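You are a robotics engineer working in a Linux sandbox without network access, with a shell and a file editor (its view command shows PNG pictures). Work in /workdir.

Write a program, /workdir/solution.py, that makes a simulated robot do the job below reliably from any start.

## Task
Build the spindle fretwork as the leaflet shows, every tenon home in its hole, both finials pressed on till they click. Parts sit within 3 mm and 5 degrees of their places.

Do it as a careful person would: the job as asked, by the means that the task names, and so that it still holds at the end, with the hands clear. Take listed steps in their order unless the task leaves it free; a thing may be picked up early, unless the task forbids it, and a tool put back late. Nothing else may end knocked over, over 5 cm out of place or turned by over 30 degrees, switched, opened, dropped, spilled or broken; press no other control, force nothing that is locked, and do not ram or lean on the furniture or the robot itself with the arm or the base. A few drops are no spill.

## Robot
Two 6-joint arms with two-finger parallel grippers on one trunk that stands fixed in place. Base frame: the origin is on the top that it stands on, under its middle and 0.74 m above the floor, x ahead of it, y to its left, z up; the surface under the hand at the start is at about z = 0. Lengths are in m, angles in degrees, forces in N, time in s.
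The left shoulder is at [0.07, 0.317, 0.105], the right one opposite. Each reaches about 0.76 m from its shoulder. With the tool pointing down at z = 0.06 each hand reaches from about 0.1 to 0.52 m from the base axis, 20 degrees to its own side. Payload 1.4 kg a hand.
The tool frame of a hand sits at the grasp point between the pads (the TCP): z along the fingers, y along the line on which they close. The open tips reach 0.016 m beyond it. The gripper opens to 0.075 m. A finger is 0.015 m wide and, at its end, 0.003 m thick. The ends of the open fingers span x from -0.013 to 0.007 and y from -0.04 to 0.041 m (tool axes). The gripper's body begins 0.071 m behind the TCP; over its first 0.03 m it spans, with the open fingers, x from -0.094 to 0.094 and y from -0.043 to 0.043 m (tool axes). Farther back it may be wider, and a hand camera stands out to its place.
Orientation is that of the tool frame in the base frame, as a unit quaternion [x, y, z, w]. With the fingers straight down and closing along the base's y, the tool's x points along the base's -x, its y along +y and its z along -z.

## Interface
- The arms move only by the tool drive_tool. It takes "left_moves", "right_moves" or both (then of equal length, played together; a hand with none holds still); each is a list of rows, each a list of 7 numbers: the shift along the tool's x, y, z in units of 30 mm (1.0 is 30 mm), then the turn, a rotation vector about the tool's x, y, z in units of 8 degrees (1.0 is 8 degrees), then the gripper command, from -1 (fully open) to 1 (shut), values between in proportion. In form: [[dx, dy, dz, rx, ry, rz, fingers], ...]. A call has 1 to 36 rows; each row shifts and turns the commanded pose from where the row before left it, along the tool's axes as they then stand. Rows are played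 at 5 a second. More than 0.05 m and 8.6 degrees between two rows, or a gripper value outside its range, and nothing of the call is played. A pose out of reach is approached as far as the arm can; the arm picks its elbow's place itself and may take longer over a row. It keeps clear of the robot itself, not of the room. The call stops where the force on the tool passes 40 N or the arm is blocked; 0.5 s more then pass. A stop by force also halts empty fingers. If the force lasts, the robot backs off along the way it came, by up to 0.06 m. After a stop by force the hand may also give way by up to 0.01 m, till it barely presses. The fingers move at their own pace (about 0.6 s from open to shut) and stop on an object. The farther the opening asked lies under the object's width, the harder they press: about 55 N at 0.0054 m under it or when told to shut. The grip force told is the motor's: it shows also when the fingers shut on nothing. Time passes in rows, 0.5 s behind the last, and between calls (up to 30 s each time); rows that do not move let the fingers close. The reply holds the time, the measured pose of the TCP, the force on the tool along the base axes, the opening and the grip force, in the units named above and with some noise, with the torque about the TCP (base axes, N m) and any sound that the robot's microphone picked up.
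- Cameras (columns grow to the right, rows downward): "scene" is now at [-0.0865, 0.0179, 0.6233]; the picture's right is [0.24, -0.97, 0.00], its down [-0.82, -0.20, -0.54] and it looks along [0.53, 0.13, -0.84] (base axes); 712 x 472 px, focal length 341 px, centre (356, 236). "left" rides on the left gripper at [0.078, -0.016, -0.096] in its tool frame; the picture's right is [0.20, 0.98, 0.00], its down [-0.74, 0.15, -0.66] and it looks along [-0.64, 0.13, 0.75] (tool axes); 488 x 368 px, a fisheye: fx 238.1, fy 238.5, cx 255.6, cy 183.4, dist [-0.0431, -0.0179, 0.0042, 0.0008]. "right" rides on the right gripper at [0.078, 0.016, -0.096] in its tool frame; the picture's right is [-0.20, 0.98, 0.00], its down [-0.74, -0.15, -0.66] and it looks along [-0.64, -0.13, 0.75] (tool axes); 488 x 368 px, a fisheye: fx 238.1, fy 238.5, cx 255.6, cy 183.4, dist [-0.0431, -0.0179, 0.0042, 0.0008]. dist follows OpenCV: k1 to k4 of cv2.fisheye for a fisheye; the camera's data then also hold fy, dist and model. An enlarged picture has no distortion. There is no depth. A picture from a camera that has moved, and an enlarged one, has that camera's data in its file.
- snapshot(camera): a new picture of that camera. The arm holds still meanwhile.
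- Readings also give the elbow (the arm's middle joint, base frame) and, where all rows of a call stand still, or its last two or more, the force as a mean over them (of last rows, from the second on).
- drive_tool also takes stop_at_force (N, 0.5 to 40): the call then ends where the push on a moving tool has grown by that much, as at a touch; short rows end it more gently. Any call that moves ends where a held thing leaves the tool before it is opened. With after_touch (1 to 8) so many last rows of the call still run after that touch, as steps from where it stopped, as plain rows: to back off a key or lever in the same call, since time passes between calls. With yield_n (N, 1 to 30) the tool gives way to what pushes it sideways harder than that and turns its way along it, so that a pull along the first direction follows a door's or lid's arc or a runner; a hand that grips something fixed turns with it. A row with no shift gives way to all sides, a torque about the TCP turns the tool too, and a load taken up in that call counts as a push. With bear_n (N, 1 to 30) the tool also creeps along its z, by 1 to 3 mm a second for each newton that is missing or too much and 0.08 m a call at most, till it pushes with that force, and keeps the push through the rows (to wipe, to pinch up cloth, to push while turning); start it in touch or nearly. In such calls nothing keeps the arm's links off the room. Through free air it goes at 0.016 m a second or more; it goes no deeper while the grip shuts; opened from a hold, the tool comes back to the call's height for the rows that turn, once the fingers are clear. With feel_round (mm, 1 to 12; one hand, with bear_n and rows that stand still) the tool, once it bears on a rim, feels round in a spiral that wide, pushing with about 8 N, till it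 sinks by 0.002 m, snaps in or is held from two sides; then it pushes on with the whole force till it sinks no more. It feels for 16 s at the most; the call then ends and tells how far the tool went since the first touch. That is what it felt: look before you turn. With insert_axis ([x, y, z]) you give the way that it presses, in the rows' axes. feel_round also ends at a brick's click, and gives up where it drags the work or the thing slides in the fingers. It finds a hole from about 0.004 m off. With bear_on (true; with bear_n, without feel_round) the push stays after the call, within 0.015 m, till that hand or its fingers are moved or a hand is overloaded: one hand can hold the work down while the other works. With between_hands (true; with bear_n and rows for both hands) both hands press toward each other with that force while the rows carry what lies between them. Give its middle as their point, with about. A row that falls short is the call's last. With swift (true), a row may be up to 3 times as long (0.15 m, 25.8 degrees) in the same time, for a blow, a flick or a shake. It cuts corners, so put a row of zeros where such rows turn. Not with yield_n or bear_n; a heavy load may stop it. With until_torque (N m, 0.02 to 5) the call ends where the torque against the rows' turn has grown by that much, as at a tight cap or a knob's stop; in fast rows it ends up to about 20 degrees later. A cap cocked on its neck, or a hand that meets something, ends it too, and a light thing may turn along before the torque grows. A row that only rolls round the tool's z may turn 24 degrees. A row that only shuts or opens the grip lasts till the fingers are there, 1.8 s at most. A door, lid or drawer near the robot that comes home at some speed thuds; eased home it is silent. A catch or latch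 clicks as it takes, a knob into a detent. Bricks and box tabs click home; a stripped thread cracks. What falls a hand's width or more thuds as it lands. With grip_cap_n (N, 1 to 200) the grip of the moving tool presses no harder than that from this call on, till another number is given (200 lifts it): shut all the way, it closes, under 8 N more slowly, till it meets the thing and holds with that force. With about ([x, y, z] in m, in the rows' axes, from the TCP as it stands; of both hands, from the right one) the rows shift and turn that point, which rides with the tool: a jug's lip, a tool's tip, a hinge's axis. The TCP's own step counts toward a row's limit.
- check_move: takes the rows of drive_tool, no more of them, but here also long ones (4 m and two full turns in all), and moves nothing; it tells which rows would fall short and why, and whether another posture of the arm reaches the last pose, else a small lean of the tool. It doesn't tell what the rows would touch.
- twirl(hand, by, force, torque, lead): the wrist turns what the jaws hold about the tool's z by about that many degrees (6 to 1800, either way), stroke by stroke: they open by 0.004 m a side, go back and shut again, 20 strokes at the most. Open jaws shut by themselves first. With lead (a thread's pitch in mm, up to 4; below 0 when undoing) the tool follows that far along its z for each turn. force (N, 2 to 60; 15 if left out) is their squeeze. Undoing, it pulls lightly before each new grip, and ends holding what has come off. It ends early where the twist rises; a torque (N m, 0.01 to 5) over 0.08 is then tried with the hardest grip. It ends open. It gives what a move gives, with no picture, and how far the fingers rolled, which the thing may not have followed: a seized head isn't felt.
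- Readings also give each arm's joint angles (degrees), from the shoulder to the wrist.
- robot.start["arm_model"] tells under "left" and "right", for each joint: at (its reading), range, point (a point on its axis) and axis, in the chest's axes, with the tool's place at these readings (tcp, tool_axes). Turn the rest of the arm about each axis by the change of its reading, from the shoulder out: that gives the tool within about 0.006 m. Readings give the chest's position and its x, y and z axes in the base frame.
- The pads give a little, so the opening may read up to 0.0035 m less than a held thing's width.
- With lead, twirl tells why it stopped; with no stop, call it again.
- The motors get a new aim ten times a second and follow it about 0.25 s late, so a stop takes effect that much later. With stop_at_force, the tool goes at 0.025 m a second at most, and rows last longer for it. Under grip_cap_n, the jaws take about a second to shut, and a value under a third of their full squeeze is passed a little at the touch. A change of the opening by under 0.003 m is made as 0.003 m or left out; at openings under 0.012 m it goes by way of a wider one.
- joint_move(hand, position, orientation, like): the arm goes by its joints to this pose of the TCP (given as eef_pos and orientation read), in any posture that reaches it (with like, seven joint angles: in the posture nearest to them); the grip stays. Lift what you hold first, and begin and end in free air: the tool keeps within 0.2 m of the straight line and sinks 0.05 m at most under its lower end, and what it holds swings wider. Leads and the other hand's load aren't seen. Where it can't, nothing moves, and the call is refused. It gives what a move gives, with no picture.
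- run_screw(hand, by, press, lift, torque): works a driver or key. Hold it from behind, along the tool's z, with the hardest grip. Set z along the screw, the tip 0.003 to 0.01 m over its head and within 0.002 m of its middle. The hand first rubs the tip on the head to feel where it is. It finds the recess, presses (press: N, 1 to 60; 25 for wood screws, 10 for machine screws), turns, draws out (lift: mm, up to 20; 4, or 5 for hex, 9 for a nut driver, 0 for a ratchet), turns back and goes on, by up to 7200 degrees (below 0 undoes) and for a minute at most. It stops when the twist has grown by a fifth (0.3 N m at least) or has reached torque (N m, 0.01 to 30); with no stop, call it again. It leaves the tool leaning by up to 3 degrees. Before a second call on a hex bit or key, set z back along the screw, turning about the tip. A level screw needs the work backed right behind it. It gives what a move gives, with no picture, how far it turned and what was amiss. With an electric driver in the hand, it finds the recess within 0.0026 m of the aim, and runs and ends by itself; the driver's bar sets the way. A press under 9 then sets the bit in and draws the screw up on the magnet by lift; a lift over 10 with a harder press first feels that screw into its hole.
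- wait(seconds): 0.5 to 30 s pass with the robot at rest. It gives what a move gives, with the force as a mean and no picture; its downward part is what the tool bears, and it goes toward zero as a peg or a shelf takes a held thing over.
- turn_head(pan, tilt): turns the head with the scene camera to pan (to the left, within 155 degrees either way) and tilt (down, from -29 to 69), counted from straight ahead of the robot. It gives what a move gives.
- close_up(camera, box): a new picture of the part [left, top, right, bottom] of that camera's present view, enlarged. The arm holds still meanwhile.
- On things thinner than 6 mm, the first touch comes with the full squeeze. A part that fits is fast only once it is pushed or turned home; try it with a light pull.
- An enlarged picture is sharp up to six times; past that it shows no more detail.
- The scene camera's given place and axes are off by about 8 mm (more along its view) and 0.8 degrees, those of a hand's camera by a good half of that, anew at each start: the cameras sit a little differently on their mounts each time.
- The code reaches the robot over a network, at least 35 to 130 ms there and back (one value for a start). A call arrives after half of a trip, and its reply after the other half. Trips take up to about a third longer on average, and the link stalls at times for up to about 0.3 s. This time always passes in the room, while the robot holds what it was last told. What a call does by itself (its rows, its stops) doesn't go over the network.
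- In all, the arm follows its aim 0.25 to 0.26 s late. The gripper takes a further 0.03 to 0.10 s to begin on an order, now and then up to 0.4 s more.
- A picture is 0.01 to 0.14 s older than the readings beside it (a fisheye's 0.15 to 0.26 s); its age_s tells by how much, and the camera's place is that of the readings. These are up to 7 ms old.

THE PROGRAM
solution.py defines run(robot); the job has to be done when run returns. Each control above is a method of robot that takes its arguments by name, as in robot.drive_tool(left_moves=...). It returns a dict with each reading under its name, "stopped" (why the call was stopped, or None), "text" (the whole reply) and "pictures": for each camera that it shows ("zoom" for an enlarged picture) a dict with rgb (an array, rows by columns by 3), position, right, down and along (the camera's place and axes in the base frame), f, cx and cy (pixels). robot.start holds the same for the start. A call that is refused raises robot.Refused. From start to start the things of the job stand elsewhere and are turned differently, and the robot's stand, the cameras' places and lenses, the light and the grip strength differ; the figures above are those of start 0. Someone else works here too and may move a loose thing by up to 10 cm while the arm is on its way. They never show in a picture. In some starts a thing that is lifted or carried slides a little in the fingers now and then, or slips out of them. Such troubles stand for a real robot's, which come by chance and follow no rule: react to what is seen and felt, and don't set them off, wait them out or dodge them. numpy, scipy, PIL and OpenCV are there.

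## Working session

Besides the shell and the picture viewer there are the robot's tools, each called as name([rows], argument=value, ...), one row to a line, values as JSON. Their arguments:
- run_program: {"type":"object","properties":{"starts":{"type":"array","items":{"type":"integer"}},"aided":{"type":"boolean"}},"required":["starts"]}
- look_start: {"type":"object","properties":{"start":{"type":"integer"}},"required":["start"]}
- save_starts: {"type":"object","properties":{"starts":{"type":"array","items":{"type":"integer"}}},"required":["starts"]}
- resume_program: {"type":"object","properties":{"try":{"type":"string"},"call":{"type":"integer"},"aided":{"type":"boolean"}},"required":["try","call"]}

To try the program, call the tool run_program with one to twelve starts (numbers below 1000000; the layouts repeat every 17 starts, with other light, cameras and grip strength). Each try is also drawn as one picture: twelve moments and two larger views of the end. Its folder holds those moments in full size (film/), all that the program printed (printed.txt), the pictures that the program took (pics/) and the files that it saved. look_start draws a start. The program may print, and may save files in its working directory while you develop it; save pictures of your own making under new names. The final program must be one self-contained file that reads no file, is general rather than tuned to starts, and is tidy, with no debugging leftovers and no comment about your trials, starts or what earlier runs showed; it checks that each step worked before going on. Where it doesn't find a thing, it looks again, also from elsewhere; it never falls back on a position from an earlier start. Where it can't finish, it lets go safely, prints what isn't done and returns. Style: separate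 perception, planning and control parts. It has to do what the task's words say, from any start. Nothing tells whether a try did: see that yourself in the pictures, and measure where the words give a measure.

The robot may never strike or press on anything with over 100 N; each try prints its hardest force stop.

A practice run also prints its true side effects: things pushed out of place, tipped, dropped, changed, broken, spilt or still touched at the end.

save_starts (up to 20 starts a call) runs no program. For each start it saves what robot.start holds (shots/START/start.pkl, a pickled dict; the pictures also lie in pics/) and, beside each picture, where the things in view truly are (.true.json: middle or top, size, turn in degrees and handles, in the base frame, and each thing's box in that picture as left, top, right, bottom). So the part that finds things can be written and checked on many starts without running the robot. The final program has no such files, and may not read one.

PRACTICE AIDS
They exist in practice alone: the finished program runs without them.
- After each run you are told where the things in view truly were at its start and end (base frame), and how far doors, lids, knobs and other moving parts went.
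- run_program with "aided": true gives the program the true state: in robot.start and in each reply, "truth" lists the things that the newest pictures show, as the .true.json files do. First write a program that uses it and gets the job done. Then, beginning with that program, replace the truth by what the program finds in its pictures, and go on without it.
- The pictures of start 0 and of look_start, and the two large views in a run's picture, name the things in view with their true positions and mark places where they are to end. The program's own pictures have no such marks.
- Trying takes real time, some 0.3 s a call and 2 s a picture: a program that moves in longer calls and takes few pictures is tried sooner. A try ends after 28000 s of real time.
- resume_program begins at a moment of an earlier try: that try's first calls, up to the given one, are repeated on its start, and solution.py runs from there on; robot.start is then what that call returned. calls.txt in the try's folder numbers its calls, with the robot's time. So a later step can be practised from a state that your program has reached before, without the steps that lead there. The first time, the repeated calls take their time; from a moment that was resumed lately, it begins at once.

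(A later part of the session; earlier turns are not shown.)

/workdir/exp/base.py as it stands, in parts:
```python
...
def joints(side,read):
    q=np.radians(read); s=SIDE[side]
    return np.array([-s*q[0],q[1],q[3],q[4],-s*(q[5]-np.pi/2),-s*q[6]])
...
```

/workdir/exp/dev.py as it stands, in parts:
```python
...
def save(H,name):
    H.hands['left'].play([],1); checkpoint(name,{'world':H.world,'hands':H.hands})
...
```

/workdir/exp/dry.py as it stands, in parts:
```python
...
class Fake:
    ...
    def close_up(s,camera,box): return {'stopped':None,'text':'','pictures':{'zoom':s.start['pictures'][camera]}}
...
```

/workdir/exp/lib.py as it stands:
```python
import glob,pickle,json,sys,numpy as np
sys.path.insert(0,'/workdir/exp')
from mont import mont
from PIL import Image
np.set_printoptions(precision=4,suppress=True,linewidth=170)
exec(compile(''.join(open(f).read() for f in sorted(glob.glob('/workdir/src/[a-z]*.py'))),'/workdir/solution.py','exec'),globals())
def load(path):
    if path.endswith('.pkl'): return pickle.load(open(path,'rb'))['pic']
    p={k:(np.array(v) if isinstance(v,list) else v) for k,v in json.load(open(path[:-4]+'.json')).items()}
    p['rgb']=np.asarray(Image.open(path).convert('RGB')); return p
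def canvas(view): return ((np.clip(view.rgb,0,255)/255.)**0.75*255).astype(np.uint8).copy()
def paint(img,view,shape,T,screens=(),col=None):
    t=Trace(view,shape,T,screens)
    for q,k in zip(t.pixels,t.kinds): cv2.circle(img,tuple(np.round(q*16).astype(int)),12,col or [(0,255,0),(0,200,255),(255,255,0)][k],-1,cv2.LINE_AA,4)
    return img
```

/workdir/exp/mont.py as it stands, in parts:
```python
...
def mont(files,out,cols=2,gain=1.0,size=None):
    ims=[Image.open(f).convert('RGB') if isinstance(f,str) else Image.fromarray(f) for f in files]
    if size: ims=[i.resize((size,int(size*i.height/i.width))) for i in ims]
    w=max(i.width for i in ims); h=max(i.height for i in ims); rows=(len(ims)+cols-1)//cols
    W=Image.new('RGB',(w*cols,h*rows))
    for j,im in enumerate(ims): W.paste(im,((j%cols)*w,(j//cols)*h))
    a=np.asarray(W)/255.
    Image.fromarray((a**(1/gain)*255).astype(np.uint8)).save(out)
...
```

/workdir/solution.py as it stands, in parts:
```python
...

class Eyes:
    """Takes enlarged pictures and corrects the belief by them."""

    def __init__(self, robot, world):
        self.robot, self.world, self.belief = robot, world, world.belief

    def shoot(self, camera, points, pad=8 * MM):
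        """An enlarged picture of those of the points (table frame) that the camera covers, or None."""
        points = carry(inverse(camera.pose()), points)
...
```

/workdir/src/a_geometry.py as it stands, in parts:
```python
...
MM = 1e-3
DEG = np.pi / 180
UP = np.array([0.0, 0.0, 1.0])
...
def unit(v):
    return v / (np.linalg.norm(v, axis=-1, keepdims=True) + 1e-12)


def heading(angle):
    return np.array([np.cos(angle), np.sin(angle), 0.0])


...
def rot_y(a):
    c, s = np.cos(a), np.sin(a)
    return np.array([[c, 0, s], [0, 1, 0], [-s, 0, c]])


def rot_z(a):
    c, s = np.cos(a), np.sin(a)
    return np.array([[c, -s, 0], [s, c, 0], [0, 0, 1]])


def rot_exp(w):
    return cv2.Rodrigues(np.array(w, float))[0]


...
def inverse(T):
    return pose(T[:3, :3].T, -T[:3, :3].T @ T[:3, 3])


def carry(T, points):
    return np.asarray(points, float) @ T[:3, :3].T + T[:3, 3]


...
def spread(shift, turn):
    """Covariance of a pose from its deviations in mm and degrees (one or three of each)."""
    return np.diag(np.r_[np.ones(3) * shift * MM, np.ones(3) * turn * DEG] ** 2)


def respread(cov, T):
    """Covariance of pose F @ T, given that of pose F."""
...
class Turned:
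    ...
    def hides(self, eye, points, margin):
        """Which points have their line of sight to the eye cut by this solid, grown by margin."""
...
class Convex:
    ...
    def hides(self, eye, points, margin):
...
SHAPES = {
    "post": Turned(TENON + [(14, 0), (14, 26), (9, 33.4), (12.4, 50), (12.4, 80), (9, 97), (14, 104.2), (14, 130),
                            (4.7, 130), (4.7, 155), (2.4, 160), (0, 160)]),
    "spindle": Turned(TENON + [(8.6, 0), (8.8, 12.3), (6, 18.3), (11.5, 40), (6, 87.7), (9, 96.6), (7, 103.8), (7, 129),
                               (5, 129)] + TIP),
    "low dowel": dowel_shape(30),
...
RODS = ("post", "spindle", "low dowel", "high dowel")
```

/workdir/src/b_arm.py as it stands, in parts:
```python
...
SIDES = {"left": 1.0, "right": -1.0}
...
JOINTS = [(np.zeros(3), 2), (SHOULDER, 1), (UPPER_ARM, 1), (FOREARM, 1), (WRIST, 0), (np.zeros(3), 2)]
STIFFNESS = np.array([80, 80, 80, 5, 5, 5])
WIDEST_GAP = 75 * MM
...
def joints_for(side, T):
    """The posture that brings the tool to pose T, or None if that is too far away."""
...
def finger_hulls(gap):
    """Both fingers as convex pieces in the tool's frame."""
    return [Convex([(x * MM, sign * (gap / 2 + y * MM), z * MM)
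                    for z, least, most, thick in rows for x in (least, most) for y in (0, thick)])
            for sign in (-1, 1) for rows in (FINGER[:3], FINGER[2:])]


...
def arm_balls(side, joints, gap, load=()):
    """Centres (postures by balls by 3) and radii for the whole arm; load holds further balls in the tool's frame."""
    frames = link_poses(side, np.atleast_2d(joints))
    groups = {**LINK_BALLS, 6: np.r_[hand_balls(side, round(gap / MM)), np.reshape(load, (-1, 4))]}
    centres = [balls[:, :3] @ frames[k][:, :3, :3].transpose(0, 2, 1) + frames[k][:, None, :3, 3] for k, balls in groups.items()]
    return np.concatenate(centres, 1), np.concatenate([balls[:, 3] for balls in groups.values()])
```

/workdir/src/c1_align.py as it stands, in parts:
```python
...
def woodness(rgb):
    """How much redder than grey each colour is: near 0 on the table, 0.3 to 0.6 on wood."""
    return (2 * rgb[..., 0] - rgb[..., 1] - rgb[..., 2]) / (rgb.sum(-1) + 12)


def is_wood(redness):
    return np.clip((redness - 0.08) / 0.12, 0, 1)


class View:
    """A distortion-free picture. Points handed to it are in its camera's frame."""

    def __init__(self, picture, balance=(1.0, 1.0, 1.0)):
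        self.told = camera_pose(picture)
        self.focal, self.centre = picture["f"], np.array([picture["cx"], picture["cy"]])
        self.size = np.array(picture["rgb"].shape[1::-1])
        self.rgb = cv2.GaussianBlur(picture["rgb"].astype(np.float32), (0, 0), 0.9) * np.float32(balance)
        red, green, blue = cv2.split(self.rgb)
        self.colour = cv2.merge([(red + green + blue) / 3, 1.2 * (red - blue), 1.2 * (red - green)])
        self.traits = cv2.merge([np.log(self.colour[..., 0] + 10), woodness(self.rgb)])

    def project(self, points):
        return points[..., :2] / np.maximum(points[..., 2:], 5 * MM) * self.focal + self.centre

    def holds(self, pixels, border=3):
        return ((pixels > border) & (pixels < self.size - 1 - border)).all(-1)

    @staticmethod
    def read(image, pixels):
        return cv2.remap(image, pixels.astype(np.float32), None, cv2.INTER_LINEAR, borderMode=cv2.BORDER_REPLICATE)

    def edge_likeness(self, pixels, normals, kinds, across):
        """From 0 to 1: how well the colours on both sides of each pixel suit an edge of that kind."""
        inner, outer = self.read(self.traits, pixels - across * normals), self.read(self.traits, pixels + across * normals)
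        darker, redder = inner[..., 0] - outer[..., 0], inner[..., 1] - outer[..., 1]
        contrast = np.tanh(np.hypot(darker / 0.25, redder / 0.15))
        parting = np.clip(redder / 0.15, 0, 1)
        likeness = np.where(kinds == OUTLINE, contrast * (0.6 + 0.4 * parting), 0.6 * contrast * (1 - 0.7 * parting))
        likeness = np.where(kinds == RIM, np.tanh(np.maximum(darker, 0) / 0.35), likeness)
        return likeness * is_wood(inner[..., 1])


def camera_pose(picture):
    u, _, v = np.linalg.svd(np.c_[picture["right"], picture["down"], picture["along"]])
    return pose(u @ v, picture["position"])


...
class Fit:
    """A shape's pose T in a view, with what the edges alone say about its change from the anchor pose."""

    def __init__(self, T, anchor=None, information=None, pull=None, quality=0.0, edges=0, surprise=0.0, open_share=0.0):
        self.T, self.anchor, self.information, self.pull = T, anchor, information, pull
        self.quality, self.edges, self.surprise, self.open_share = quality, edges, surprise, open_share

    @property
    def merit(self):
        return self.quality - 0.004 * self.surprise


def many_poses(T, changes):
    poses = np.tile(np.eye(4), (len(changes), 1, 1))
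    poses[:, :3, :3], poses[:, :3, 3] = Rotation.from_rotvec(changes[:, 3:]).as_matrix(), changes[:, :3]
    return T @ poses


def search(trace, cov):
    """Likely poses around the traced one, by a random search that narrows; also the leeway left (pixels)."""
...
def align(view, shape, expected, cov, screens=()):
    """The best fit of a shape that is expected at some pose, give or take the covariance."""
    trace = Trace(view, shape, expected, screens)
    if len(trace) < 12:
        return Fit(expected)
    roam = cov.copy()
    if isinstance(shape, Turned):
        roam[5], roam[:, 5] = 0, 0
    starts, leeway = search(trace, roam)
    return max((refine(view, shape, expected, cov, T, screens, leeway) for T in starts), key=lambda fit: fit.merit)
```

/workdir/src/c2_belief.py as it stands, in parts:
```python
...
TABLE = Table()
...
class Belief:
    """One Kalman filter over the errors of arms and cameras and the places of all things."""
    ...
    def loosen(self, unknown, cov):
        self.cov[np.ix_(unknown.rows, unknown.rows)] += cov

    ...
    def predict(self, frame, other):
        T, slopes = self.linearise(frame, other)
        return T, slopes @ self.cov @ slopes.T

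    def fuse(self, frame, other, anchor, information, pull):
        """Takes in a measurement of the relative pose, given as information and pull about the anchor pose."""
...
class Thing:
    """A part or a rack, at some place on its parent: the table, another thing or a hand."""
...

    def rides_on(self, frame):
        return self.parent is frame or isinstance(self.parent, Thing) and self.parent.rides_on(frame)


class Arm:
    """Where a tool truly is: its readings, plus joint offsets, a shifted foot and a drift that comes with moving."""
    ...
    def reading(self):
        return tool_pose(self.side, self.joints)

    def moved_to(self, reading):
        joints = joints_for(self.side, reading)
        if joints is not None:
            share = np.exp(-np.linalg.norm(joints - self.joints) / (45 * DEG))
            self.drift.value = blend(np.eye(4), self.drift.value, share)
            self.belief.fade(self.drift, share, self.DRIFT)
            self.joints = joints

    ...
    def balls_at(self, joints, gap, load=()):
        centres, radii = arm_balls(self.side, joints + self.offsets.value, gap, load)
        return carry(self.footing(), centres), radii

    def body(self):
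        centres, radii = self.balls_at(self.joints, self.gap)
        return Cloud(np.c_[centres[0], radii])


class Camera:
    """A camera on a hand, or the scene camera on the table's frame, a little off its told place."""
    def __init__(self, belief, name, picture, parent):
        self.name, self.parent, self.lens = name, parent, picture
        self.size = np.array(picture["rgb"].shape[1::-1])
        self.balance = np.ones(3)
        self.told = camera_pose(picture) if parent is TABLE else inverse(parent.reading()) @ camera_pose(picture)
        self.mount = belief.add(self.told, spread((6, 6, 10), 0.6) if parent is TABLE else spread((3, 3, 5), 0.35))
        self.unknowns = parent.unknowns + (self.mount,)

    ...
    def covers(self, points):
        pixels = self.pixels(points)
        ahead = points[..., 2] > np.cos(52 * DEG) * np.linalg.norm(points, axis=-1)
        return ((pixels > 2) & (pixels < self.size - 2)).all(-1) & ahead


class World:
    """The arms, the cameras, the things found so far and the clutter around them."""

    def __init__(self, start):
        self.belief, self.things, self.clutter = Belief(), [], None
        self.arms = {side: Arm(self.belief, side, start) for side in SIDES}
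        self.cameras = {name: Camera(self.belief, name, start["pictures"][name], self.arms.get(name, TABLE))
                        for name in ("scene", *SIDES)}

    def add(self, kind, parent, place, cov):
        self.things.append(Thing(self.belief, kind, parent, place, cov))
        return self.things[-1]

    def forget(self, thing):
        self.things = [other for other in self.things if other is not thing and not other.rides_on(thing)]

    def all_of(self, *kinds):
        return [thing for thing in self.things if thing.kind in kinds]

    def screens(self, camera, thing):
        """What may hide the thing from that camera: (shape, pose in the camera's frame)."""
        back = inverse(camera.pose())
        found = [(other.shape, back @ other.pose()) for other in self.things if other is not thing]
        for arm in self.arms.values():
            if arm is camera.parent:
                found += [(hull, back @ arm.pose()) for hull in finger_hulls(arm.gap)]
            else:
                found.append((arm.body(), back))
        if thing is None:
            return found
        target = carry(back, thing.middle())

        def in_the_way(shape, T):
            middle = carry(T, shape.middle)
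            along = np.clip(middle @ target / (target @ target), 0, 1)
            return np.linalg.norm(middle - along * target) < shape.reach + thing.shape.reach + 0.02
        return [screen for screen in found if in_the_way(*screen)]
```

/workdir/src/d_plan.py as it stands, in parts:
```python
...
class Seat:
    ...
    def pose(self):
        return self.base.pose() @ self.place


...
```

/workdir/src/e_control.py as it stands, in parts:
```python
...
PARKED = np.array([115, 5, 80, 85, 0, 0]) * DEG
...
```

run_program(starts=[1], aided=true)

```text
start 1: the program ran to its end; ended at 6 s after 6 calls; force stops 0; side effects: none; picture: runs/020_start1/film.png
truly, at the start (base frame, m): wide bottom rail middle [0.282, 0.098, 0.012], turned -87.0 degrees; dark end post middle [0.35, 0.337, 0.097], turned -88.0 degrees; low collar dowel middle [0.279, -0.145, 0.088], turned -94.0 degrees; turned spindle middle [0.482, 0.342, 0.088], turned -88.0 degrees; high collar dowel middle [0.411, -0.155, 0.088], turned -94.0 degrees; turned spindle middle [0.345, -0.15, 0.088], turned -94.0 degrees; low collar dowel middle [0.284, 0.335, 0.088], turned -88.0 degrees; dark end post middle [0.416, 0.34, 0.097], turned -88.0 degrees; drilled ball middle [0.156, 0.064, 0.013], turned 77.0 degrees; drilled ball middle [0.472, 0.246, 0.013], turned -115.0 degrees; drilled ball middle [0.28, -0.228, 0.013], turned -144.0 degrees; narrow top rail middle [0.391, 0.086, 0.009], turned -83.0 degrees; acorn finial middle [0.111, 0.128, 0.012], turned 60.0 degrees; acorn finial middle [0.171, -0.005, 0.012], turned 173.0 degrees; red twenty amp breaker middle [0.38, -0.32, 0.033], turned -90.0 degrees; red twenty amp breaker middle [0.38, -0.375, 0.033],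 turned -90.0 degrees
truly, at the end (base frame, m): wide bottom rail middle [0.282, 0.098, 0.012], turned -87.0 degrees; dark end post middle [0.35, 0.337, 0.097], turned -88.0 degrees; low collar dowel middle [0.279, -0.145, 0.088], turned -94.0 degrees; high collar dowel middle [0.411, -0.155, 0.088], turned -94.0 degrees; turned spindle middle [0.345, -0.15, 0.088], turned -94.0 degrees; low collar dowel middle [0.284, 0.335, 0.088], turned -88.0 degrees; dark end post middle [0.416, 0.34, 0.097], turned -88.0 degrees; drilled ball middle [0.472, 0.246, 0.013], turned -115.0 degrees; drilled ball middle [0.28, -0.228, 0.013], turned -144.0 degrees; narrow top rail middle [0.391, 0.086, 0.009], turned -83.0 degrees; red twenty amp breaker middle [0.38, -0.32, 0.033], turned -90.0 degrees; red twenty amp breaker middle [0.38, -0.375, 0.033], turned -90.0 degrees; brass ground bar middle [0.465, -0.38, 0.008], turned -90.0 degrees; yellow twenty five amp breaker middle [0.38, -0.43, 0.033], turned -90.0 degrees; drilled offcut middle [0.383, 0.339, 0.013], turned -88.0 degrees; blue fifteen amp breaker middle [0.265, -0.32, 0.033], turned -90.0 degrees
[('wide bottom rail', [0.282, 0.098, 0.012], [0.35, 0.07, 0.024]), ('dark end post', [0.35, 0.337, 0.097], [0.028, 0.028, 0.179]), ('low collar dowel', [0.279, -0.145, 0.088], [0.019, 0.019, 0.162]), ('turned spindle', [0.482, 0.342, 0.088], [0.023, 0.023, 0.162]), ('high collar dowel', [0.411, -0.155, 0.088], [0.019, 0.019, 0.162]), ('turned spindle', [0.345, -0.15, 0.088], [0.023, 0.023, 0.162]), ('low collar dowel', [0.284, 0.335, 0.088], [0.019, 0.019, 0.162]), ('dark end post', [0.416, 0.34, 0.097], [0.028, 0.028, 0.179]), ('drilled ball', [0.472, 0.246, 0.013], [0.028, 0.028, 0.026]), ('drilled ball', [0.28, -0.228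, 0.013], [0.028, 0.028, 0.026]), ('narrow top rail', [0.391, 0.086, 0.009], [0.35, 0.04, 0.018]), ('red twenty amp breaker', [0.38, -0.32, 0.033], [0.024, 0.074, 0.066]), ('red twenty amp breaker', [0.38, -0.375, 0.033], [0.024, 0.074, 0.066]), ('brass ground bar', [0.465, -0.38, 0.008], [0.08, 0.01, 0.015]), ('yellow twenty five amp breaker', [0.38, -0.43, 0.033], [0.024, 0.074, 0.066]), ('drilled offcut', [0.383, 0.339, 0.013], [0.06, 0.26, 0.026])] dict_keys([])
```

```bash
cd /workdir; ls runs/020_start1/pics; cat exp/mont.py; python3 -c "
from PIL import Image
import glob
f=sorted(glob.glob('runs/020_start1/pics/*scene.png'))[1:3]
ims=[Image.open(x) for x in f]; m=Image.new('RGB',(712*2,472))
for i,x in enumerate(ims): m.paste(x,(712*i,0))
m.save('pics/m.png'); print(f)"
```

```text
000_left.json
000_left.png
000_right.json
000_right.png
000_scene.json
000_scene.png
002_scene.json
002_scene.png
004_scene.json
004_scene.png
006_scene.json
006_scene.png
import sys
from PIL import Image
import numpy as np
def mont(files,out,cols=2,gain=1.0,size=None):
    ims=[Image.open(f).convert('RGB') if isinstance(f,str) else Image.fromarray(f) for f in files]
    if size: ims=[i.resize((size,int(size*i.height/i.width))) for i in ims]
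    w=max(i.width for i in ims); h=max(i.height for i in ims); rows=(len(ims)+cols-1)//cols
    W=Image.new('RGB',(w*cols,h*rows))
    for j,im in enumerate(ims): W.paste(im,((j%cols)*w,(j//cols)*h))
    a=np.asarray(W)/255.
    Image.fromarray((a**(1/gain)*255).astype(np.uint8)).save(out)
if __name__=='__main__':
    d=sys.argv[1]; mont([f'{d}/{n}.png' for n in sys.argv[4:]],'/workdir/pics/m.png',int(sys.argv[2]),float(sys.argv[3]))
['runs/020_start1/pics/002_scene.png', 'runs/020_start1/pics/004_scene.png']
```

View /workdir/pics/m.png

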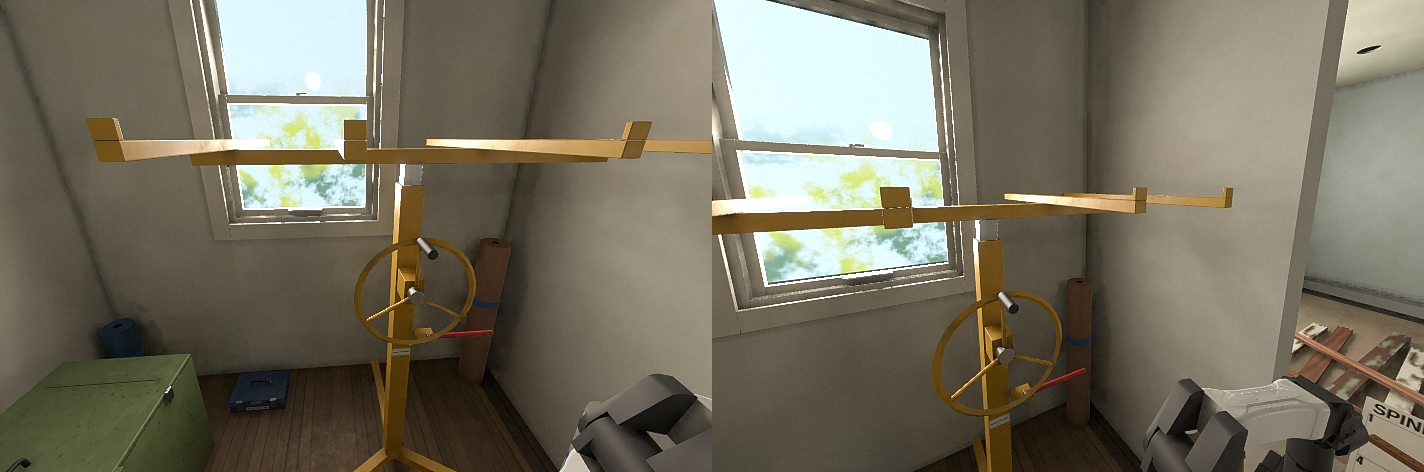

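```bash
cd /workdir/exp; cat > k4.py <<'E'
from lib import *
a,b=[load('/workdir/runs/020_start1/pics/%03d_scene.png'%k) for k in (2,4)]
def ray(p,u,v):
    T=camera_pose(p); return T[:3,3],unit(T[:3,:3]@[(u-p['cx'])/p['f'],(v-p['cy'])/p['f'],1])
def tri(p,q):
    (o1,d1),(o2,d2)=ray(a,*p),ray(b,*q); t=np.linalg.lstsq(np.c_[d1,-d2],o2-o1,rcond=None)[0]; return o1+t[0]*d1,o2+t[1]*d2
print(a['position'],b['position'])
for n,p,q in (('hub',(417,297),(1005-712,356)),('hook1 bottom',(355,161),(897-712,228)),('hook1 top',(355,121),(895-712,188)),('hook2',(630,158),(1139-712,213)),('crank',(433,255),(1013-712,310))):
    print(n,*tri(p,q),ray(a,*p)[1])
start=pickle.load(open('/workdir/shots/1/start.pkl','rb')); w=World(start); arm=w.arms['left']
T=arm.reading(); R=rot_exp(-heading(arm.joints[0]+np.pi/2)*30*DEG)@T[:3,:3]; q=joints_for('left',pose(R,[*T[:2,3],.27])); print(q/DEG)
for t in np.linspace(0,1,11):
    c,r=arm_balls('left',q+(PARKED-q)*t,.075); k=(c[0,:,2]+r).argmax(); print(round(t,1),(q+(PARKED-q)*t)[0]/DEG,c[0,k],r[k],c[0,:,1].max())
E
python3 k4.py; grep -o '"position[^]]*]' ../runs/019_start1/film/*.json 2>/dev/null | head -2
```

```text
[-0.1511  0.1026  0.6832] [-0.1085  0.0895  0.7012]
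hub [0.0401 0.6342 0.3304] [0.0403 0.6337 0.3297] [ 0.2871  0.7981 -0.5297]
hook1 bottom [-0.1253  0.416   0.6597] [-0.1258  0.4162  0.6612] [ 0.0818  0.9939 -0.0744]
hook1 top [-0.1243  0.4278  0.7023] [-0.1242  0.4278  0.7022] [0.082  0.9949 0.0585]
hook2 [0.2137 0.4133 0.6613] [0.2135 0.4136 0.662 ] [ 0.7605  0.6477 -0.0456]
crank [0.0435 0.5743 0.466 ] [0.0439 0.5735 0.4647] [ 0.351   0.8505 -0.3917]
[-12.0777   4.2546  68.0634  77.8587   0.2717 -11.8481]
0.0 -12.077691479805098 [0.3091 0.2467 0.4999] 0.04 0.3
0.1 0.6300776681754101 [0.318  0.3028 0.495 ] 0.04 0.3608134609164844
0.2 13.337846816155919 [0.314  0.3602 0.4901] 0.04 0.4369646014631154
0.3 26.045615964136427 [0.2973 0.416  0.4852] 0.04 0.506161716745455
0.4 38.75338511211694 [0.2682 0.4671 0.4802] 0.04 0.5649696804240535
0.5 51.461154260097445 [0.228  0.511  0.4751] 0.04 0.6104969426502238
0.6 64.16892340807796 [0.1787 0.5452 0.47  ] 0.04 0.6406938052099915
0.7 76.87669255605846 [0.1224 0.5677 0.4649] 0.04 0.6542445655361948
0.8 89.58446170403897 [0.062  0.5773 0.4597] 0.04 0.6631184866953818
0.9 102.29223085201947 [0.0005 0.5732 0.4544] 0.04 0.6551560612737961
1.0 114.99999999999997 [-0.0591  0.5554  0.4491] 0.04 0.634721984885627
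```

```bash
cd /workdir
cd exp; cat > k5.py <<'E'
from lib import *
ims=[]
for s in (0,2,3,4,6,8):
    f=sorted(glob.glob('/workdir/runs/019_start%d/pics/*zoom*.png'%s))
    ims.append(f[0])
print(f); mont(ims,'/workdir/pics/m.png',2,1.3)
E
python3 k5.py
```

```text
['/workdir/runs/019_start8/pics/007_zoom.png', '/workdir/runs/019_start8/pics/008_zoom.png', '/workdir/runs/019_start8/pics/009_zoom.png']
```

View /workdir/pics/m.png

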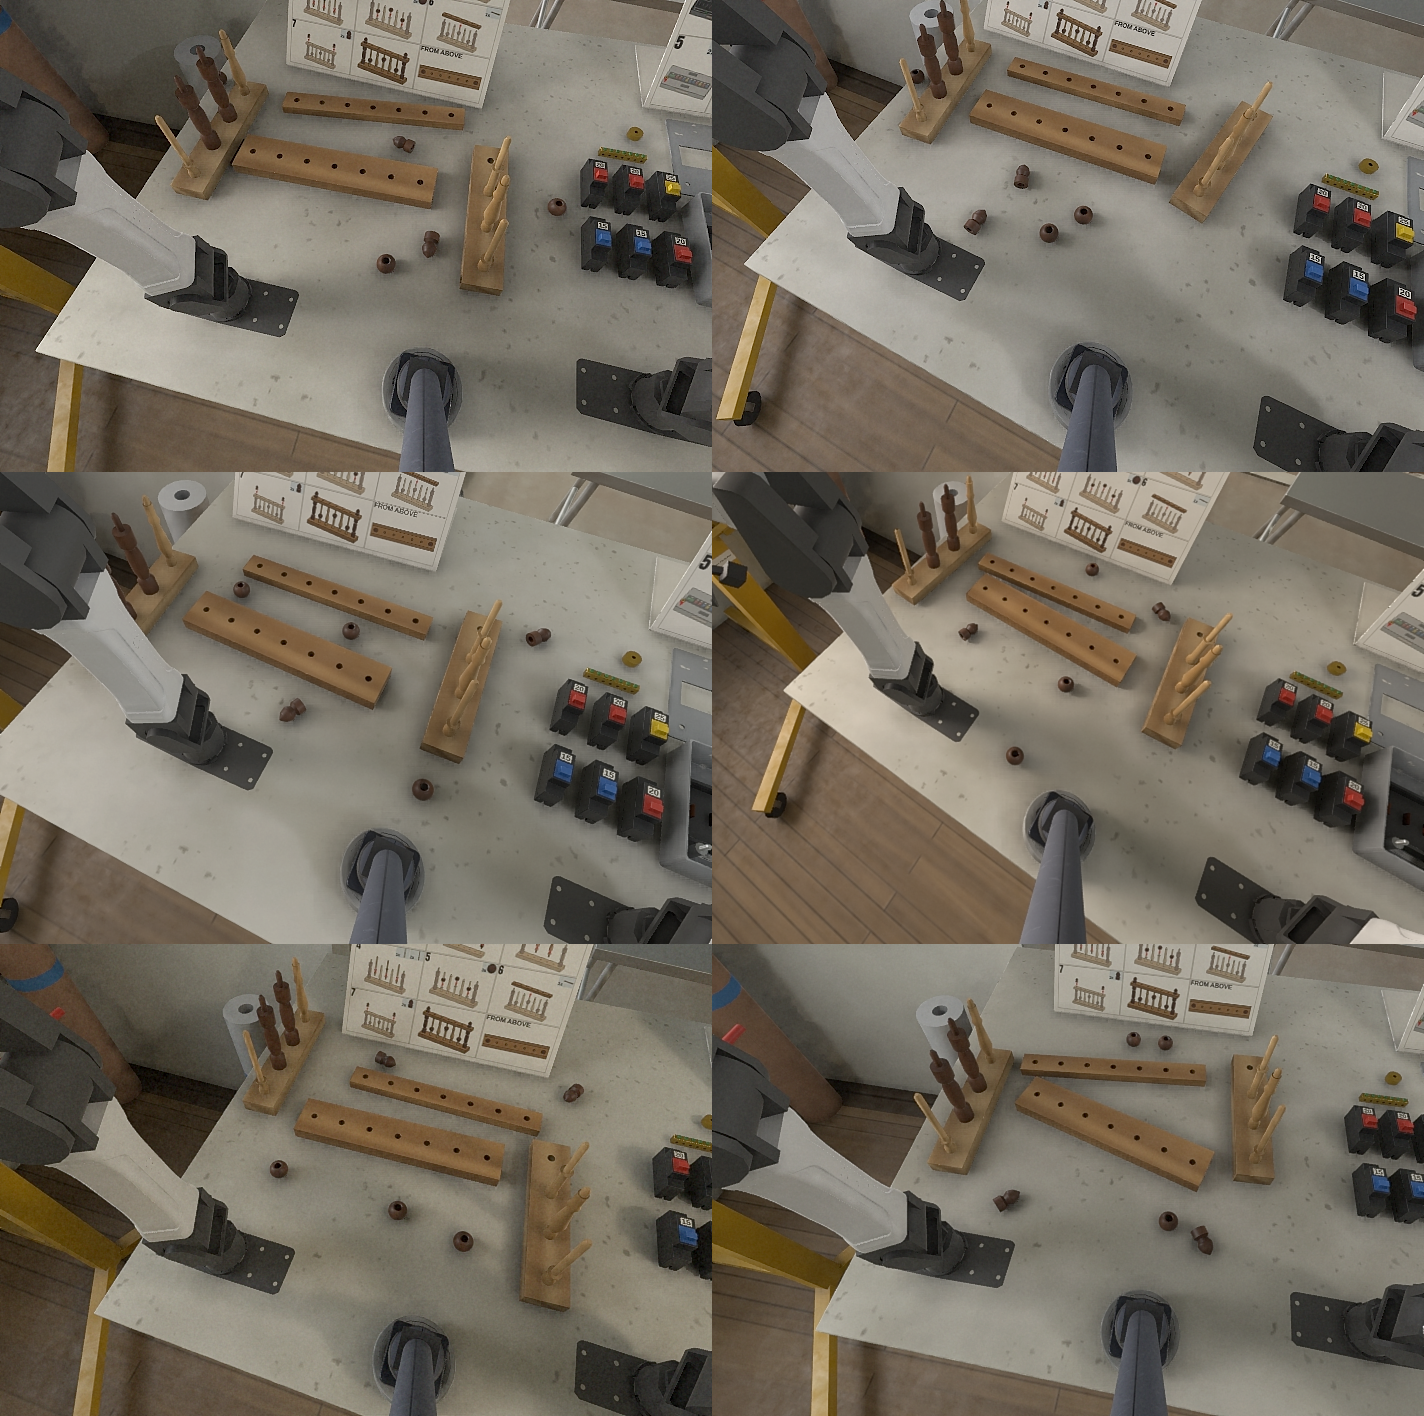

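```bash
cd /workdir; cp -r src src_v1; python3 - <<'E'
import re
def sub(f,a,b,n=1):
    s=open(f).read(); assert s.count(a)>=1,(f,a); open(f,'w').write(s.replace(a,b) if n==0 else s.replace(a,b,n))
sub('src/b_arm.py','STIFFNESS = np.array([80, 80, 80, 5, 5, 5])','STIFFNESS = np.array([330, 330, 330, 5.5, 5.5, 5.5])\nPARKED = {side: np.array([128 * sign, 5, 72, 85, 0, 0]) * DEG for side, sign in SIDES.items()}')
sub('src/c2_belief.py','''    def body(self):
        centres, radii = self.balls_at(self.joints, self.gap)''','''    def body(self, joints=None):
        centres, radii = self.balls_at(self.joints if joints is None else joints, self.gap)''')
s=open('src/c2_belief.py').read()
i=s.index('class World:')
s=s[:i]+'''class World:
    """The arms, the cameras, the things found so far and the spots on the table that they have covered."""

    def __init__(self, start):
        self.belief, self.things, self.ground = Belief(), [], []
        self.arms = {side: Arm(self.belief, side, start) for side in SIDES}
        self.cameras = {name: Camera(self.belief, name, start["pictures"][name], self.arms.get(name, TABLE))
                        for name in ("scene", *SIDES)}

    def add(self, kind, parent, place, cov):
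        self.things.append(Thing(self.belief, kind, parent, place, cov))
        return self.things[-1]

    def forget(self, thing):
        self.things = [other for other in self.things if other is not thing and not other.rides_on(thing)]

    def all_of(self, *kinds):
        return [thing for thing in self.things if thing.kind in kinds]

    def all_on(self, parent):
        return [thing for thing in self.things if thing.parent is parent]

    def screens(self, camera, but=None):
        """All that may block the view of that camera: (shape, pose in the camera's frame)."""
        back = inverse(camera.pose())
        return [(thing.shape, back @ thing.pose()) for thing in self.things if thing is not but] + self.arm_screens(camera)

    def arm_screens(self, camera):
        back, found = inverse(camera.pose()), []
        for arm in self.arms.values():
            if arm is camera.parent:
                found += [(hull, back @ arm.pose()) for hull in finger_hulls(arm.gap)]
            else:
                found.append((arm.body(), back))
        return found
'''
s=s.replace('''    def rides_on(self, frame):''','''    def outline(self, low=-1.0):
        """Points in the table's frame that span the thing; of a rod, only from that height on."""
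        shape = self.shape
        if isinstance(shape, Bar):
            points = itertools.product(np.linspace(-1, 1, 12) * shape.half[0], (-shape.half[1], shape.half[1]), (0, shape.size[2]))
        else:
            heights = np.linspace(max(low, shape.low), shape.high, 8)
            points = [shape.radius * heading(a * np.pi / 3) + height * UP for a in range(6) for height in heights]
        return carry(self.pose(), list(points))

    def rides_on(self, frame):''')
s=s.replace('''        self.balance = np.ones(3)
''','''        self.balance = None
''')
open('src/c2_belief.py','w').write(s)
sub('src/c1_align.py','''    def __init__(self, picture, balance=(1.0, 1.0, 1.0)):
        self.told = camera_pose(picture)
''','''    def __init__(self, picture, balance):
''')
sub('src/c1_align.py','''    """The best fit of a shape that is expected at some pose, give or take the covariance."""
''','''    """The best fit of a shape that is expected at some pose, give or take the covariance."""
    target = carry(expected, shape.middle)

    def in_the_way(screen, T):
        middle = carry(T, screen.middle)
        along = np.clip(middle @ target / (target @ target), 0, 1)
        return np.linalg.norm(middle - along * target) < screen.reach + shape.reach + 0.02

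    screens = [screen for screen in screens if in_the_way(*screen)]
''')
sub('src/c1_align.py','''    @property
    def merit(self):
        return self.quality - 0.004 * self.surprise
''','''    @property
    def merit(self):
        return self.quality - 0.004 * self.surprise

    @property
    def in_sight(self):
        return self.edges >= 25

    @property
    def good(self):
        return self.in_sight and self.quality > 0.55 and self.surprise < 25
''')
E
cat > src/c3_eyes.py <<'E'


# ======================================================================================
# Perception: looking at known things
# ======================================================================================

CELL = 2.5 * MM
WORK_AREA = np.stack(np.meshgrid(np.arange(0.02, 0.58, CELL), np.arange(-0.36, 0.64, CELL), 0, indexing="ij"), -1)[:, :, 0]
IN_HOLE = spread((0.2, 0.2, 0.1), (0.2, 0.2, 0.01))


def on_table(shape, T, shift, turn):
    """The covariance of a shape at pose T that may have been slid (mm) and turned (degrees) on the table."""
    return respread(spread((shift, shift, 0), (0, 0, turn)), pose(T[:3, :3], -T[:3, :3] @ shape.middle))


def slid(thing, shift, turn):
    return on_table(thing.shape, thing.pose(), shift, turn)


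def in_fingers(thing, shift, turn):
    """The covariance of a held thing that may have slid (mm) and swivelled (degrees) between the pads."""
    return respread(spread((shift, 0.05 * shift, shift), (0.1 * turn, turn, 0.1 * turn)), thing.place.value)


class Eyes:
    """Takes enlarged pictures and corrects the belief by them."""

    def __init__(self, robot, world):
        self.robot, self.world, self.belief = robot, world, world.belief

    def shoot(self, camera, points, pad=8 * MM):
        """An enlarged picture of those of the points (table frame) that the camera covers, or None."""
        points = carry(inverse(camera.pose()), np.reshape(points, (-1, 3)))
        points = points[camera.covers(points)]
        if not len(points):
            return None
        pixels, pad = camera.pixels(points), pad * camera.lens["f"] / np.linalg.norm(points, axis=1, keepdims=True)
        return self.shoot_box(camera, (pixels - pad).min(0), (pixels + pad).max(0))

    def shoot_box(self, camera, low, high):
        middle, half = (low + high) / 2, np.maximum((high - low) / 2, camera.size / 16)
        box = np.r_[np.maximum(middle - half, 0), np.minimum(middle + half, camera.size)]
        picture = self.robot.close_up(camera=camera.name, box=[float(edge) for edge in box])["pictures"]["zoom"]
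        if camera.parent is not TABLE:
            camera.parent.moved_to(camera_pose(picture) @ inverse(camera.told))
        if camera.balance is None:
            camera.balance = self.white_balance(View(picture, np.ones(3)), camera)
        return View(picture, camera.balance)

    def overview(self, camera):
        """A picture of as much of the work area as the camera has before it."""
        if camera.parent is TABLE:
            return self.shoot(camera, WORK_AREA[::10, ::10])
        return self.shoot_box(camera, camera.size * (0.22, 0), camera.size * (0.82, 0.66))

    @staticmethod
    def sample(view, camera, points, screens):
        """The colours at some points of the table's frame, and which of them the view shows past the screens."""
        points = carry(inverse(camera.pose()), points)
        pixels = view.project(points)
        shown = view.holds(pixels) & (points[..., 2] > 0.05)
        for screen, T in screens:
            shown[shown] = ~screen.hides(inverse(T)[:3, 3], carry(inverse(T), points[shown]), 4 * MM)
        return view.read(view.rgb, pixels), shown

    def white_balance(self, view, camera):
        """The gains that make the table grey: it is what most of the lighter part of the work area shows."""
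        colours, shown = self.sample(view, camera, WORK_AREA[::3, ::3], self.world.screens(camera))
        colours = colours[shown & (colours.max(-1) < 250)]
        if len(colours) < 50:
            return np.ones(3)
        lightness = colours.mean(1, keepdims=True) + 1
        return 1 / np.median((colours / lightness)[lightness[:, 0] >= np.percentile(lightness, 40)], axis=0)

    def fit(self, view, camera, thing, leeway=None):
        expected, cov = self.belief.predict(camera, thing)
        cov = cov + spread(0.3, 0.15) + (0 if leeway is None else leeway)
        return align(view, thing.shape, expected, cov, self.world.screens(camera, thing))

    def try_out(self, view, camera, parent, guesses, screens):
        """The fit of each guess (kind, place on the parent, covariance), none of which is taken into the belief."""
        base, base_cov = self.belief.predict(camera, parent)
        return [align(view, SHAPES[kind], base @ place, respread(base_cov, place) + cov + spread(0.3, 0.15), screens)
                for kind, place, cov in guesses]

    def accept(self, camera, thing, fit):
        """Takes a fit into the belief, allowing for what the shapes and the edges cannot tell exactly."""
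        sight = thing.shape.middle - inverse(fit.anchor)[:3, 3]
        floor = spread(0.08, 0.03 if isinstance(thing.shape, Bar) else 0.08 * 0.1 / thing.shape.reach)
        floor[:3, :3] += np.outer(sight, sight) * (0.0002 / thing.shape.reach ** 0.7) ** 2
        soften = np.linalg.inv(np.eye(6) + fit.information @ floor)
        self.belief.fuse(camera, thing, fit.anchor, soften @ fit.information, soften @ fit.pull)

    def observe(self, view, camera, thing, leeways=()):
        """Seeks the thing where it should be, then with each leeway. True or False: seen or not. None: out of sight."""
        for leeway in (None, *leeways):
            fit = self.fit(view, camera, thing, leeway)
            if not fit.in_sight:
                return None
            if fit.good:
                if leeway is not None:
                    self.belief.loosen(thing.place, leeway)
                self.accept(camera, thing, fit)
                return True
        return False

    def look(self, camera, points, things, pad=8 * MM):
        """One picture of the points; things maps each thing to seek in it to its leeways. Tells what was seen."""
        view = self.shoot(camera, points, pad)
        return {thing: view and self.observe(view, camera, thing, leeways) for thing, leeways in things.items()}
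E
cat > src/c4_find.py <<'E'


# ======================================================================================
# Perception: finding things that are not known yet
# ======================================================================================

def bar_spots(wood, shape, count=3):
    """The likeliest poses of a bar in a map of the work area that holds 1 for wood, -1 for none and 0 for unseen."""
    wood = cv2.resize(wood.astype(np.float32), None, fx=0.5, fy=0.5, interpolation=cv2.INTER_AREA)
    reach = int((shape.reach + 30 * MM) / (2 * CELL))
    grid = np.stack(np.mgrid[-reach:reach + 1, -reach:reach + 1], -1) * 2 * CELL
    yaws, scores = np.arange(0, 180, 3) * DEG, []
    for yaw in yaws:
        beyond = np.abs(grid @ rot_z(yaw)[:2, :2]) - shape.half[:2]
        ring = np.abs(beyond.max(-1) - 18 * MM) < 7 * MM
        zones = ((beyond.max(-1) < 0, 0.5), (ring & (beyond[..., 0] < 0), -0.35), (ring & (beyond[..., 1] < 0), -0.15))
        kernel = sum(weight * zone / zone.sum() for zone, weight in zones)
        scores.append(cv2.filter2D(wood, -1, kernel, borderType=cv2.BORDER_CONSTANT))
    best, spots = np.max(scores, axis=0), []
    while len(spots) < count and best.max() > 0.3:
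        row, col = np.unravel_index(best.argmax(), best.shape)
        yaw = yaws[np.argmax([score[row, col] for score in scores])]
        spots.append(pose(rot_z(yaw), WORK_AREA[0, 0] + CELL * np.array([2 * row + 0.5, 2 * col + 0.5, 0])))
        cv2.circle(best, (int(col), int(row)), 6, 0, -1)
    return spots


def resting(kind, middle, lean, yaw, shift, turn):
    """A guess at a part on the table with its axis leaning from upright: (kind, place, covariance)."""
    shape, R = SHAPES[kind], rot_z(yaw) @ rot_y(lean)
    depth = (shape.profile[:, 0] * np.sin(lean) - shape.profile[:, 1] * np.cos(lean)).max()
    T = pose(R, (middle - R @ shape.middle) * [1, 1, 0] + depth * UP)
    tipping = 14 if kind == "ball" and lean else 2.5 if kind in RODS else 0.5
    tipped = respread(spread(2 if kind in RODS else 0.2, (tipping, tipping, 0)), pose(p=-shape.middle))
    return kind, T, on_table(shape, T, shift, turn) + tipped


def guesses_at(spot, length, bearing):
    """What a patch of wood of that length may be, in rounds from the usual to the rare."""
    if length > 85 * MM:
        return [[resting(kind, spot, 90 * DEG, bearing + flip, 10, 4) for kind in RODS for flip in (0, np.pi)]]
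    yaws = np.arange(0, 360, 30) * DEG
    return [[resting("ball", spot, 0, 0, 6, 0)] + [resting("finial", spot, 90 * DEG, yaw, 6, 12) for yaw in yaws],
            [resting("finial", spot, 0, 0, 6, 0)]
            + [resting("ball", spot, lean * DEG, yaw, 6, 0) for lean in (30, 60, 88) for yaw in yaws[::1 + (lean == 30)]]]


class Finder:
    """Makes out the parts of the kit among whatever else is on the table."""

    def __init__(self, eyes):
        self.eyes, self.world = eyes, eyes.world

    def wood_map(self, view, camera, height):
        """For each cell of the work area at that height: 1 for wood not yet accounted for, -1 for none, 0 for unseen."""
        points = WORK_AREA + height * UP
        colours, shown = self.eyes.sample(view, camera, points, self.world.arm_screens(camera))
        red, green, blue = np.moveaxis(colours, -1, 0)
        wood = shown & (is_wood(woodness(colours)) > 0.5) & (red - green > 0.3 * (red - blue)) & (green > 0.42 * red)
        if wood.any():
            wood[wood] = self.eyes.sample(view, camera, points[wood][:, None][:32000], self.world.screens(camera))[1].reshape(-1).tolist() + [False] * max(0, wood.sum() - 32000)
        return 2.0 * wood - shown

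    def adopt(self, camera, parent, guess, fit):
        kind, place, cov = guess
        thing = self.world.add(kind, parent, place, cov)
        self.eyes.accept(camera, thing, fit)
        if parent is TABLE:
            self.world.ground += list(thing.outline()[:, :2])
        return thing

    def find_bar(self, view, camera, kind):
        """Seeks a rail or a rack in an overview and makes sure of it in a closer picture."""
        shape, choices = SHAPES[kind], []
        for T in bar_spots(self.wood_map(view, camera, shape.half[2]), shape):
            guess = (kind, T, on_table(shape, T, 7, 2) + spread(0.05, 0.02))
            choices.append((self.fit_bar(view, camera, guess).merit, guess))
        for _, guess in sorted(choices, key=lambda choice: -choice[0])[:2]:
            closer = self.eyes.shoot(camera, carry(guess[1], shape.corners), 25 * MM)
            fit = closer and self.fit_bar(closer, camera, guess)
            if fit and fit.good and fit.open_share > 0.15:
                return self.adopt(camera, TABLE, guess, fit)
        return None

    def fit_bar(self, view, camera, guess):
        kind, T, _ = guess
        screens = self.world.screens(camera)
        if kind == "rack":
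            screens += [(SHAPES["post"], inverse(camera.pose()) @ T @ pose(p=hole)) for hole in SHAPES[kind].holes]
        return self.eyes.try_out(view, camera, TABLE, [guess], screens)[0]

    def patches(self, view, camera):
        """Patches of wood in an overview that have the size of a part: (spot on the table, length, bearing)."""
        height, found = 12 * MM, []
        wood = (self.wood_map(view, camera, height) > 0).astype(np.uint8)
        wood = cv2.morphologyEx(cv2.morphologyEx(wood, cv2.MORPH_CLOSE, np.ones((3, 3))), cv2.MORPH_OPEN, np.ones((3, 3)))
        count, labels = cv2.connectedComponents(wood)
        for label in range(1, count):
            cells = WORK_AREA[labels == label]
            if 150 * MM ** 2 < len(cells) * CELL ** 2 < 7000 * MM ** 2:
                axis = np.linalg.eigh(np.cov(cells.T))[1][:, 2]
                along = (cells - cells.mean(0)) @ axis
                length, spot = np.ptp(along), cells.mean(0) + axis * (along.min() + along.max()) / 2
                ends = (-1, 1) if 55 * MM < length <= 85 * MM else (0,)
                found += [(spot + end * axis * (length / 2 - 18 * MM), length, np.arctan2(axis[1], axis[0]))
                          for end in ends if length < 220 * MM]
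        return found

    def find_loose(self, view, camera, kinds):
        """Takes a closer picture of each patch of wood in an overview and adopts those that are parts of these kinds."""
        for spot, length, bearing in self.patches(view, camera):
            rounds = guesses_at(spot, length, bearing)
            if not any(guess[0] in kinds for guess in rounds[0]):
                continue
            closer = self.eyes.shoot(camera, [spot + 12 * MM * UP], max(length / 2, 25 * MM) + 25 * MM)
            choices = []
            for guesses in rounds if closer else ():
                fits = self.eyes.try_out(closer, camera, TABLE, guesses, self.world.screens(camera))
                choices += [(fit, guess) for fit, guess in zip(fits, guesses) if fit.good and fit.open_share > 0.5]
                if any(fit.merit > 0.8 for fit, _ in choices):
                    break
            if choices:
                fit, guess = max(choices, key=lambda choice: choice[0].merit)
                if fit.merit > 0.65:
                    self.adopt(camera, TABLE, guess, fit)

    def rod_scores(self, view, camera, rod):
        """How well each kind of rod fits where this one stands; None if too little of it is in sight."""
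        guesses = [(kind, rod.place.value, spread(0.4, 0.5)) for kind in RODS]
        fits = self.eyes.try_out(view, camera, rod.parent, guesses, self.world.screens(camera, rod))
        return np.array([fit.merit for fit in fits]) if all(fit.in_sight and fit.open_share > 0.45 for fit in fits) else None
E
python3 - <<'E'
s=open('/workdir/src/c4_find.py').read()
a=s.index('        points = WORK_AREA + height * UP'); b=s.index('    def adopt')
s=s[:a]+'''        points = WORK_AREA + height * UP
        colours, shown = self.eyes.sample(view, camera, points)
        shown = unscreened(camera, points, shown, self.world.arm_screens(camera))
        red, green, blue = np.moveaxis(colours, -1, 0)
        wood = shown & (is_wood(woodness(colours)) > 0.5) & (red - green > 0.3 * (red - blue)) & (green > 0.42 * red)
        return 2.0 * unscreened(camera, points, wood, self.world.screens(camera)) - shown

'''+s[b:]
open('/workdir/src/c4_find.py','w').write(s)
s=open('/workdir/src/c3_eyes.py').read()
a=s.index('    @staticmethod\n    def sample'); b=s.index('        colours = colours[shown &')
s=s[:a]+'''    @staticmethod
    def sample(view, camera, points):
        """The colours at a grid of points in the table's frame, and which of them lie within the view."""
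        points = carry(inverse(camera.pose()), points)
        pixels = view.project(points)
        return view.read(view.rgb, pixels), view.holds(pixels) & (points[..., 2] > 0.05)

    def white_balance(self, view, camera):
        """The gains that make the table grey: it is what most of the lighter part of the work area shows."""
        colours, shown = self.sample(view, camera, WORK_AREA[::3, ::3])
        shown = unscreened(camera, WORK_AREA[::3, ::3], shown, self.world.screens(camera))
'''+s[b:]
s=s.replace('''class Eyes:''','''def unscreened(camera, points, chosen, screens):
    """Those of the chosen points (table frame) that no screen hides from the camera."""
    points, chosen = carry(inverse(camera.pose()), points), chosen.copy()
    for screen, T in screens:
        chosen[chosen] = ~screen.hides(inverse(T)[:3, 3], carry(inverse(T), points[chosen]), 4 * MM)
    return chosen


class Eyes:''')
open('/workdir/src/c3_eyes.py','w').write(s)
E
```

```text
(no output)
```

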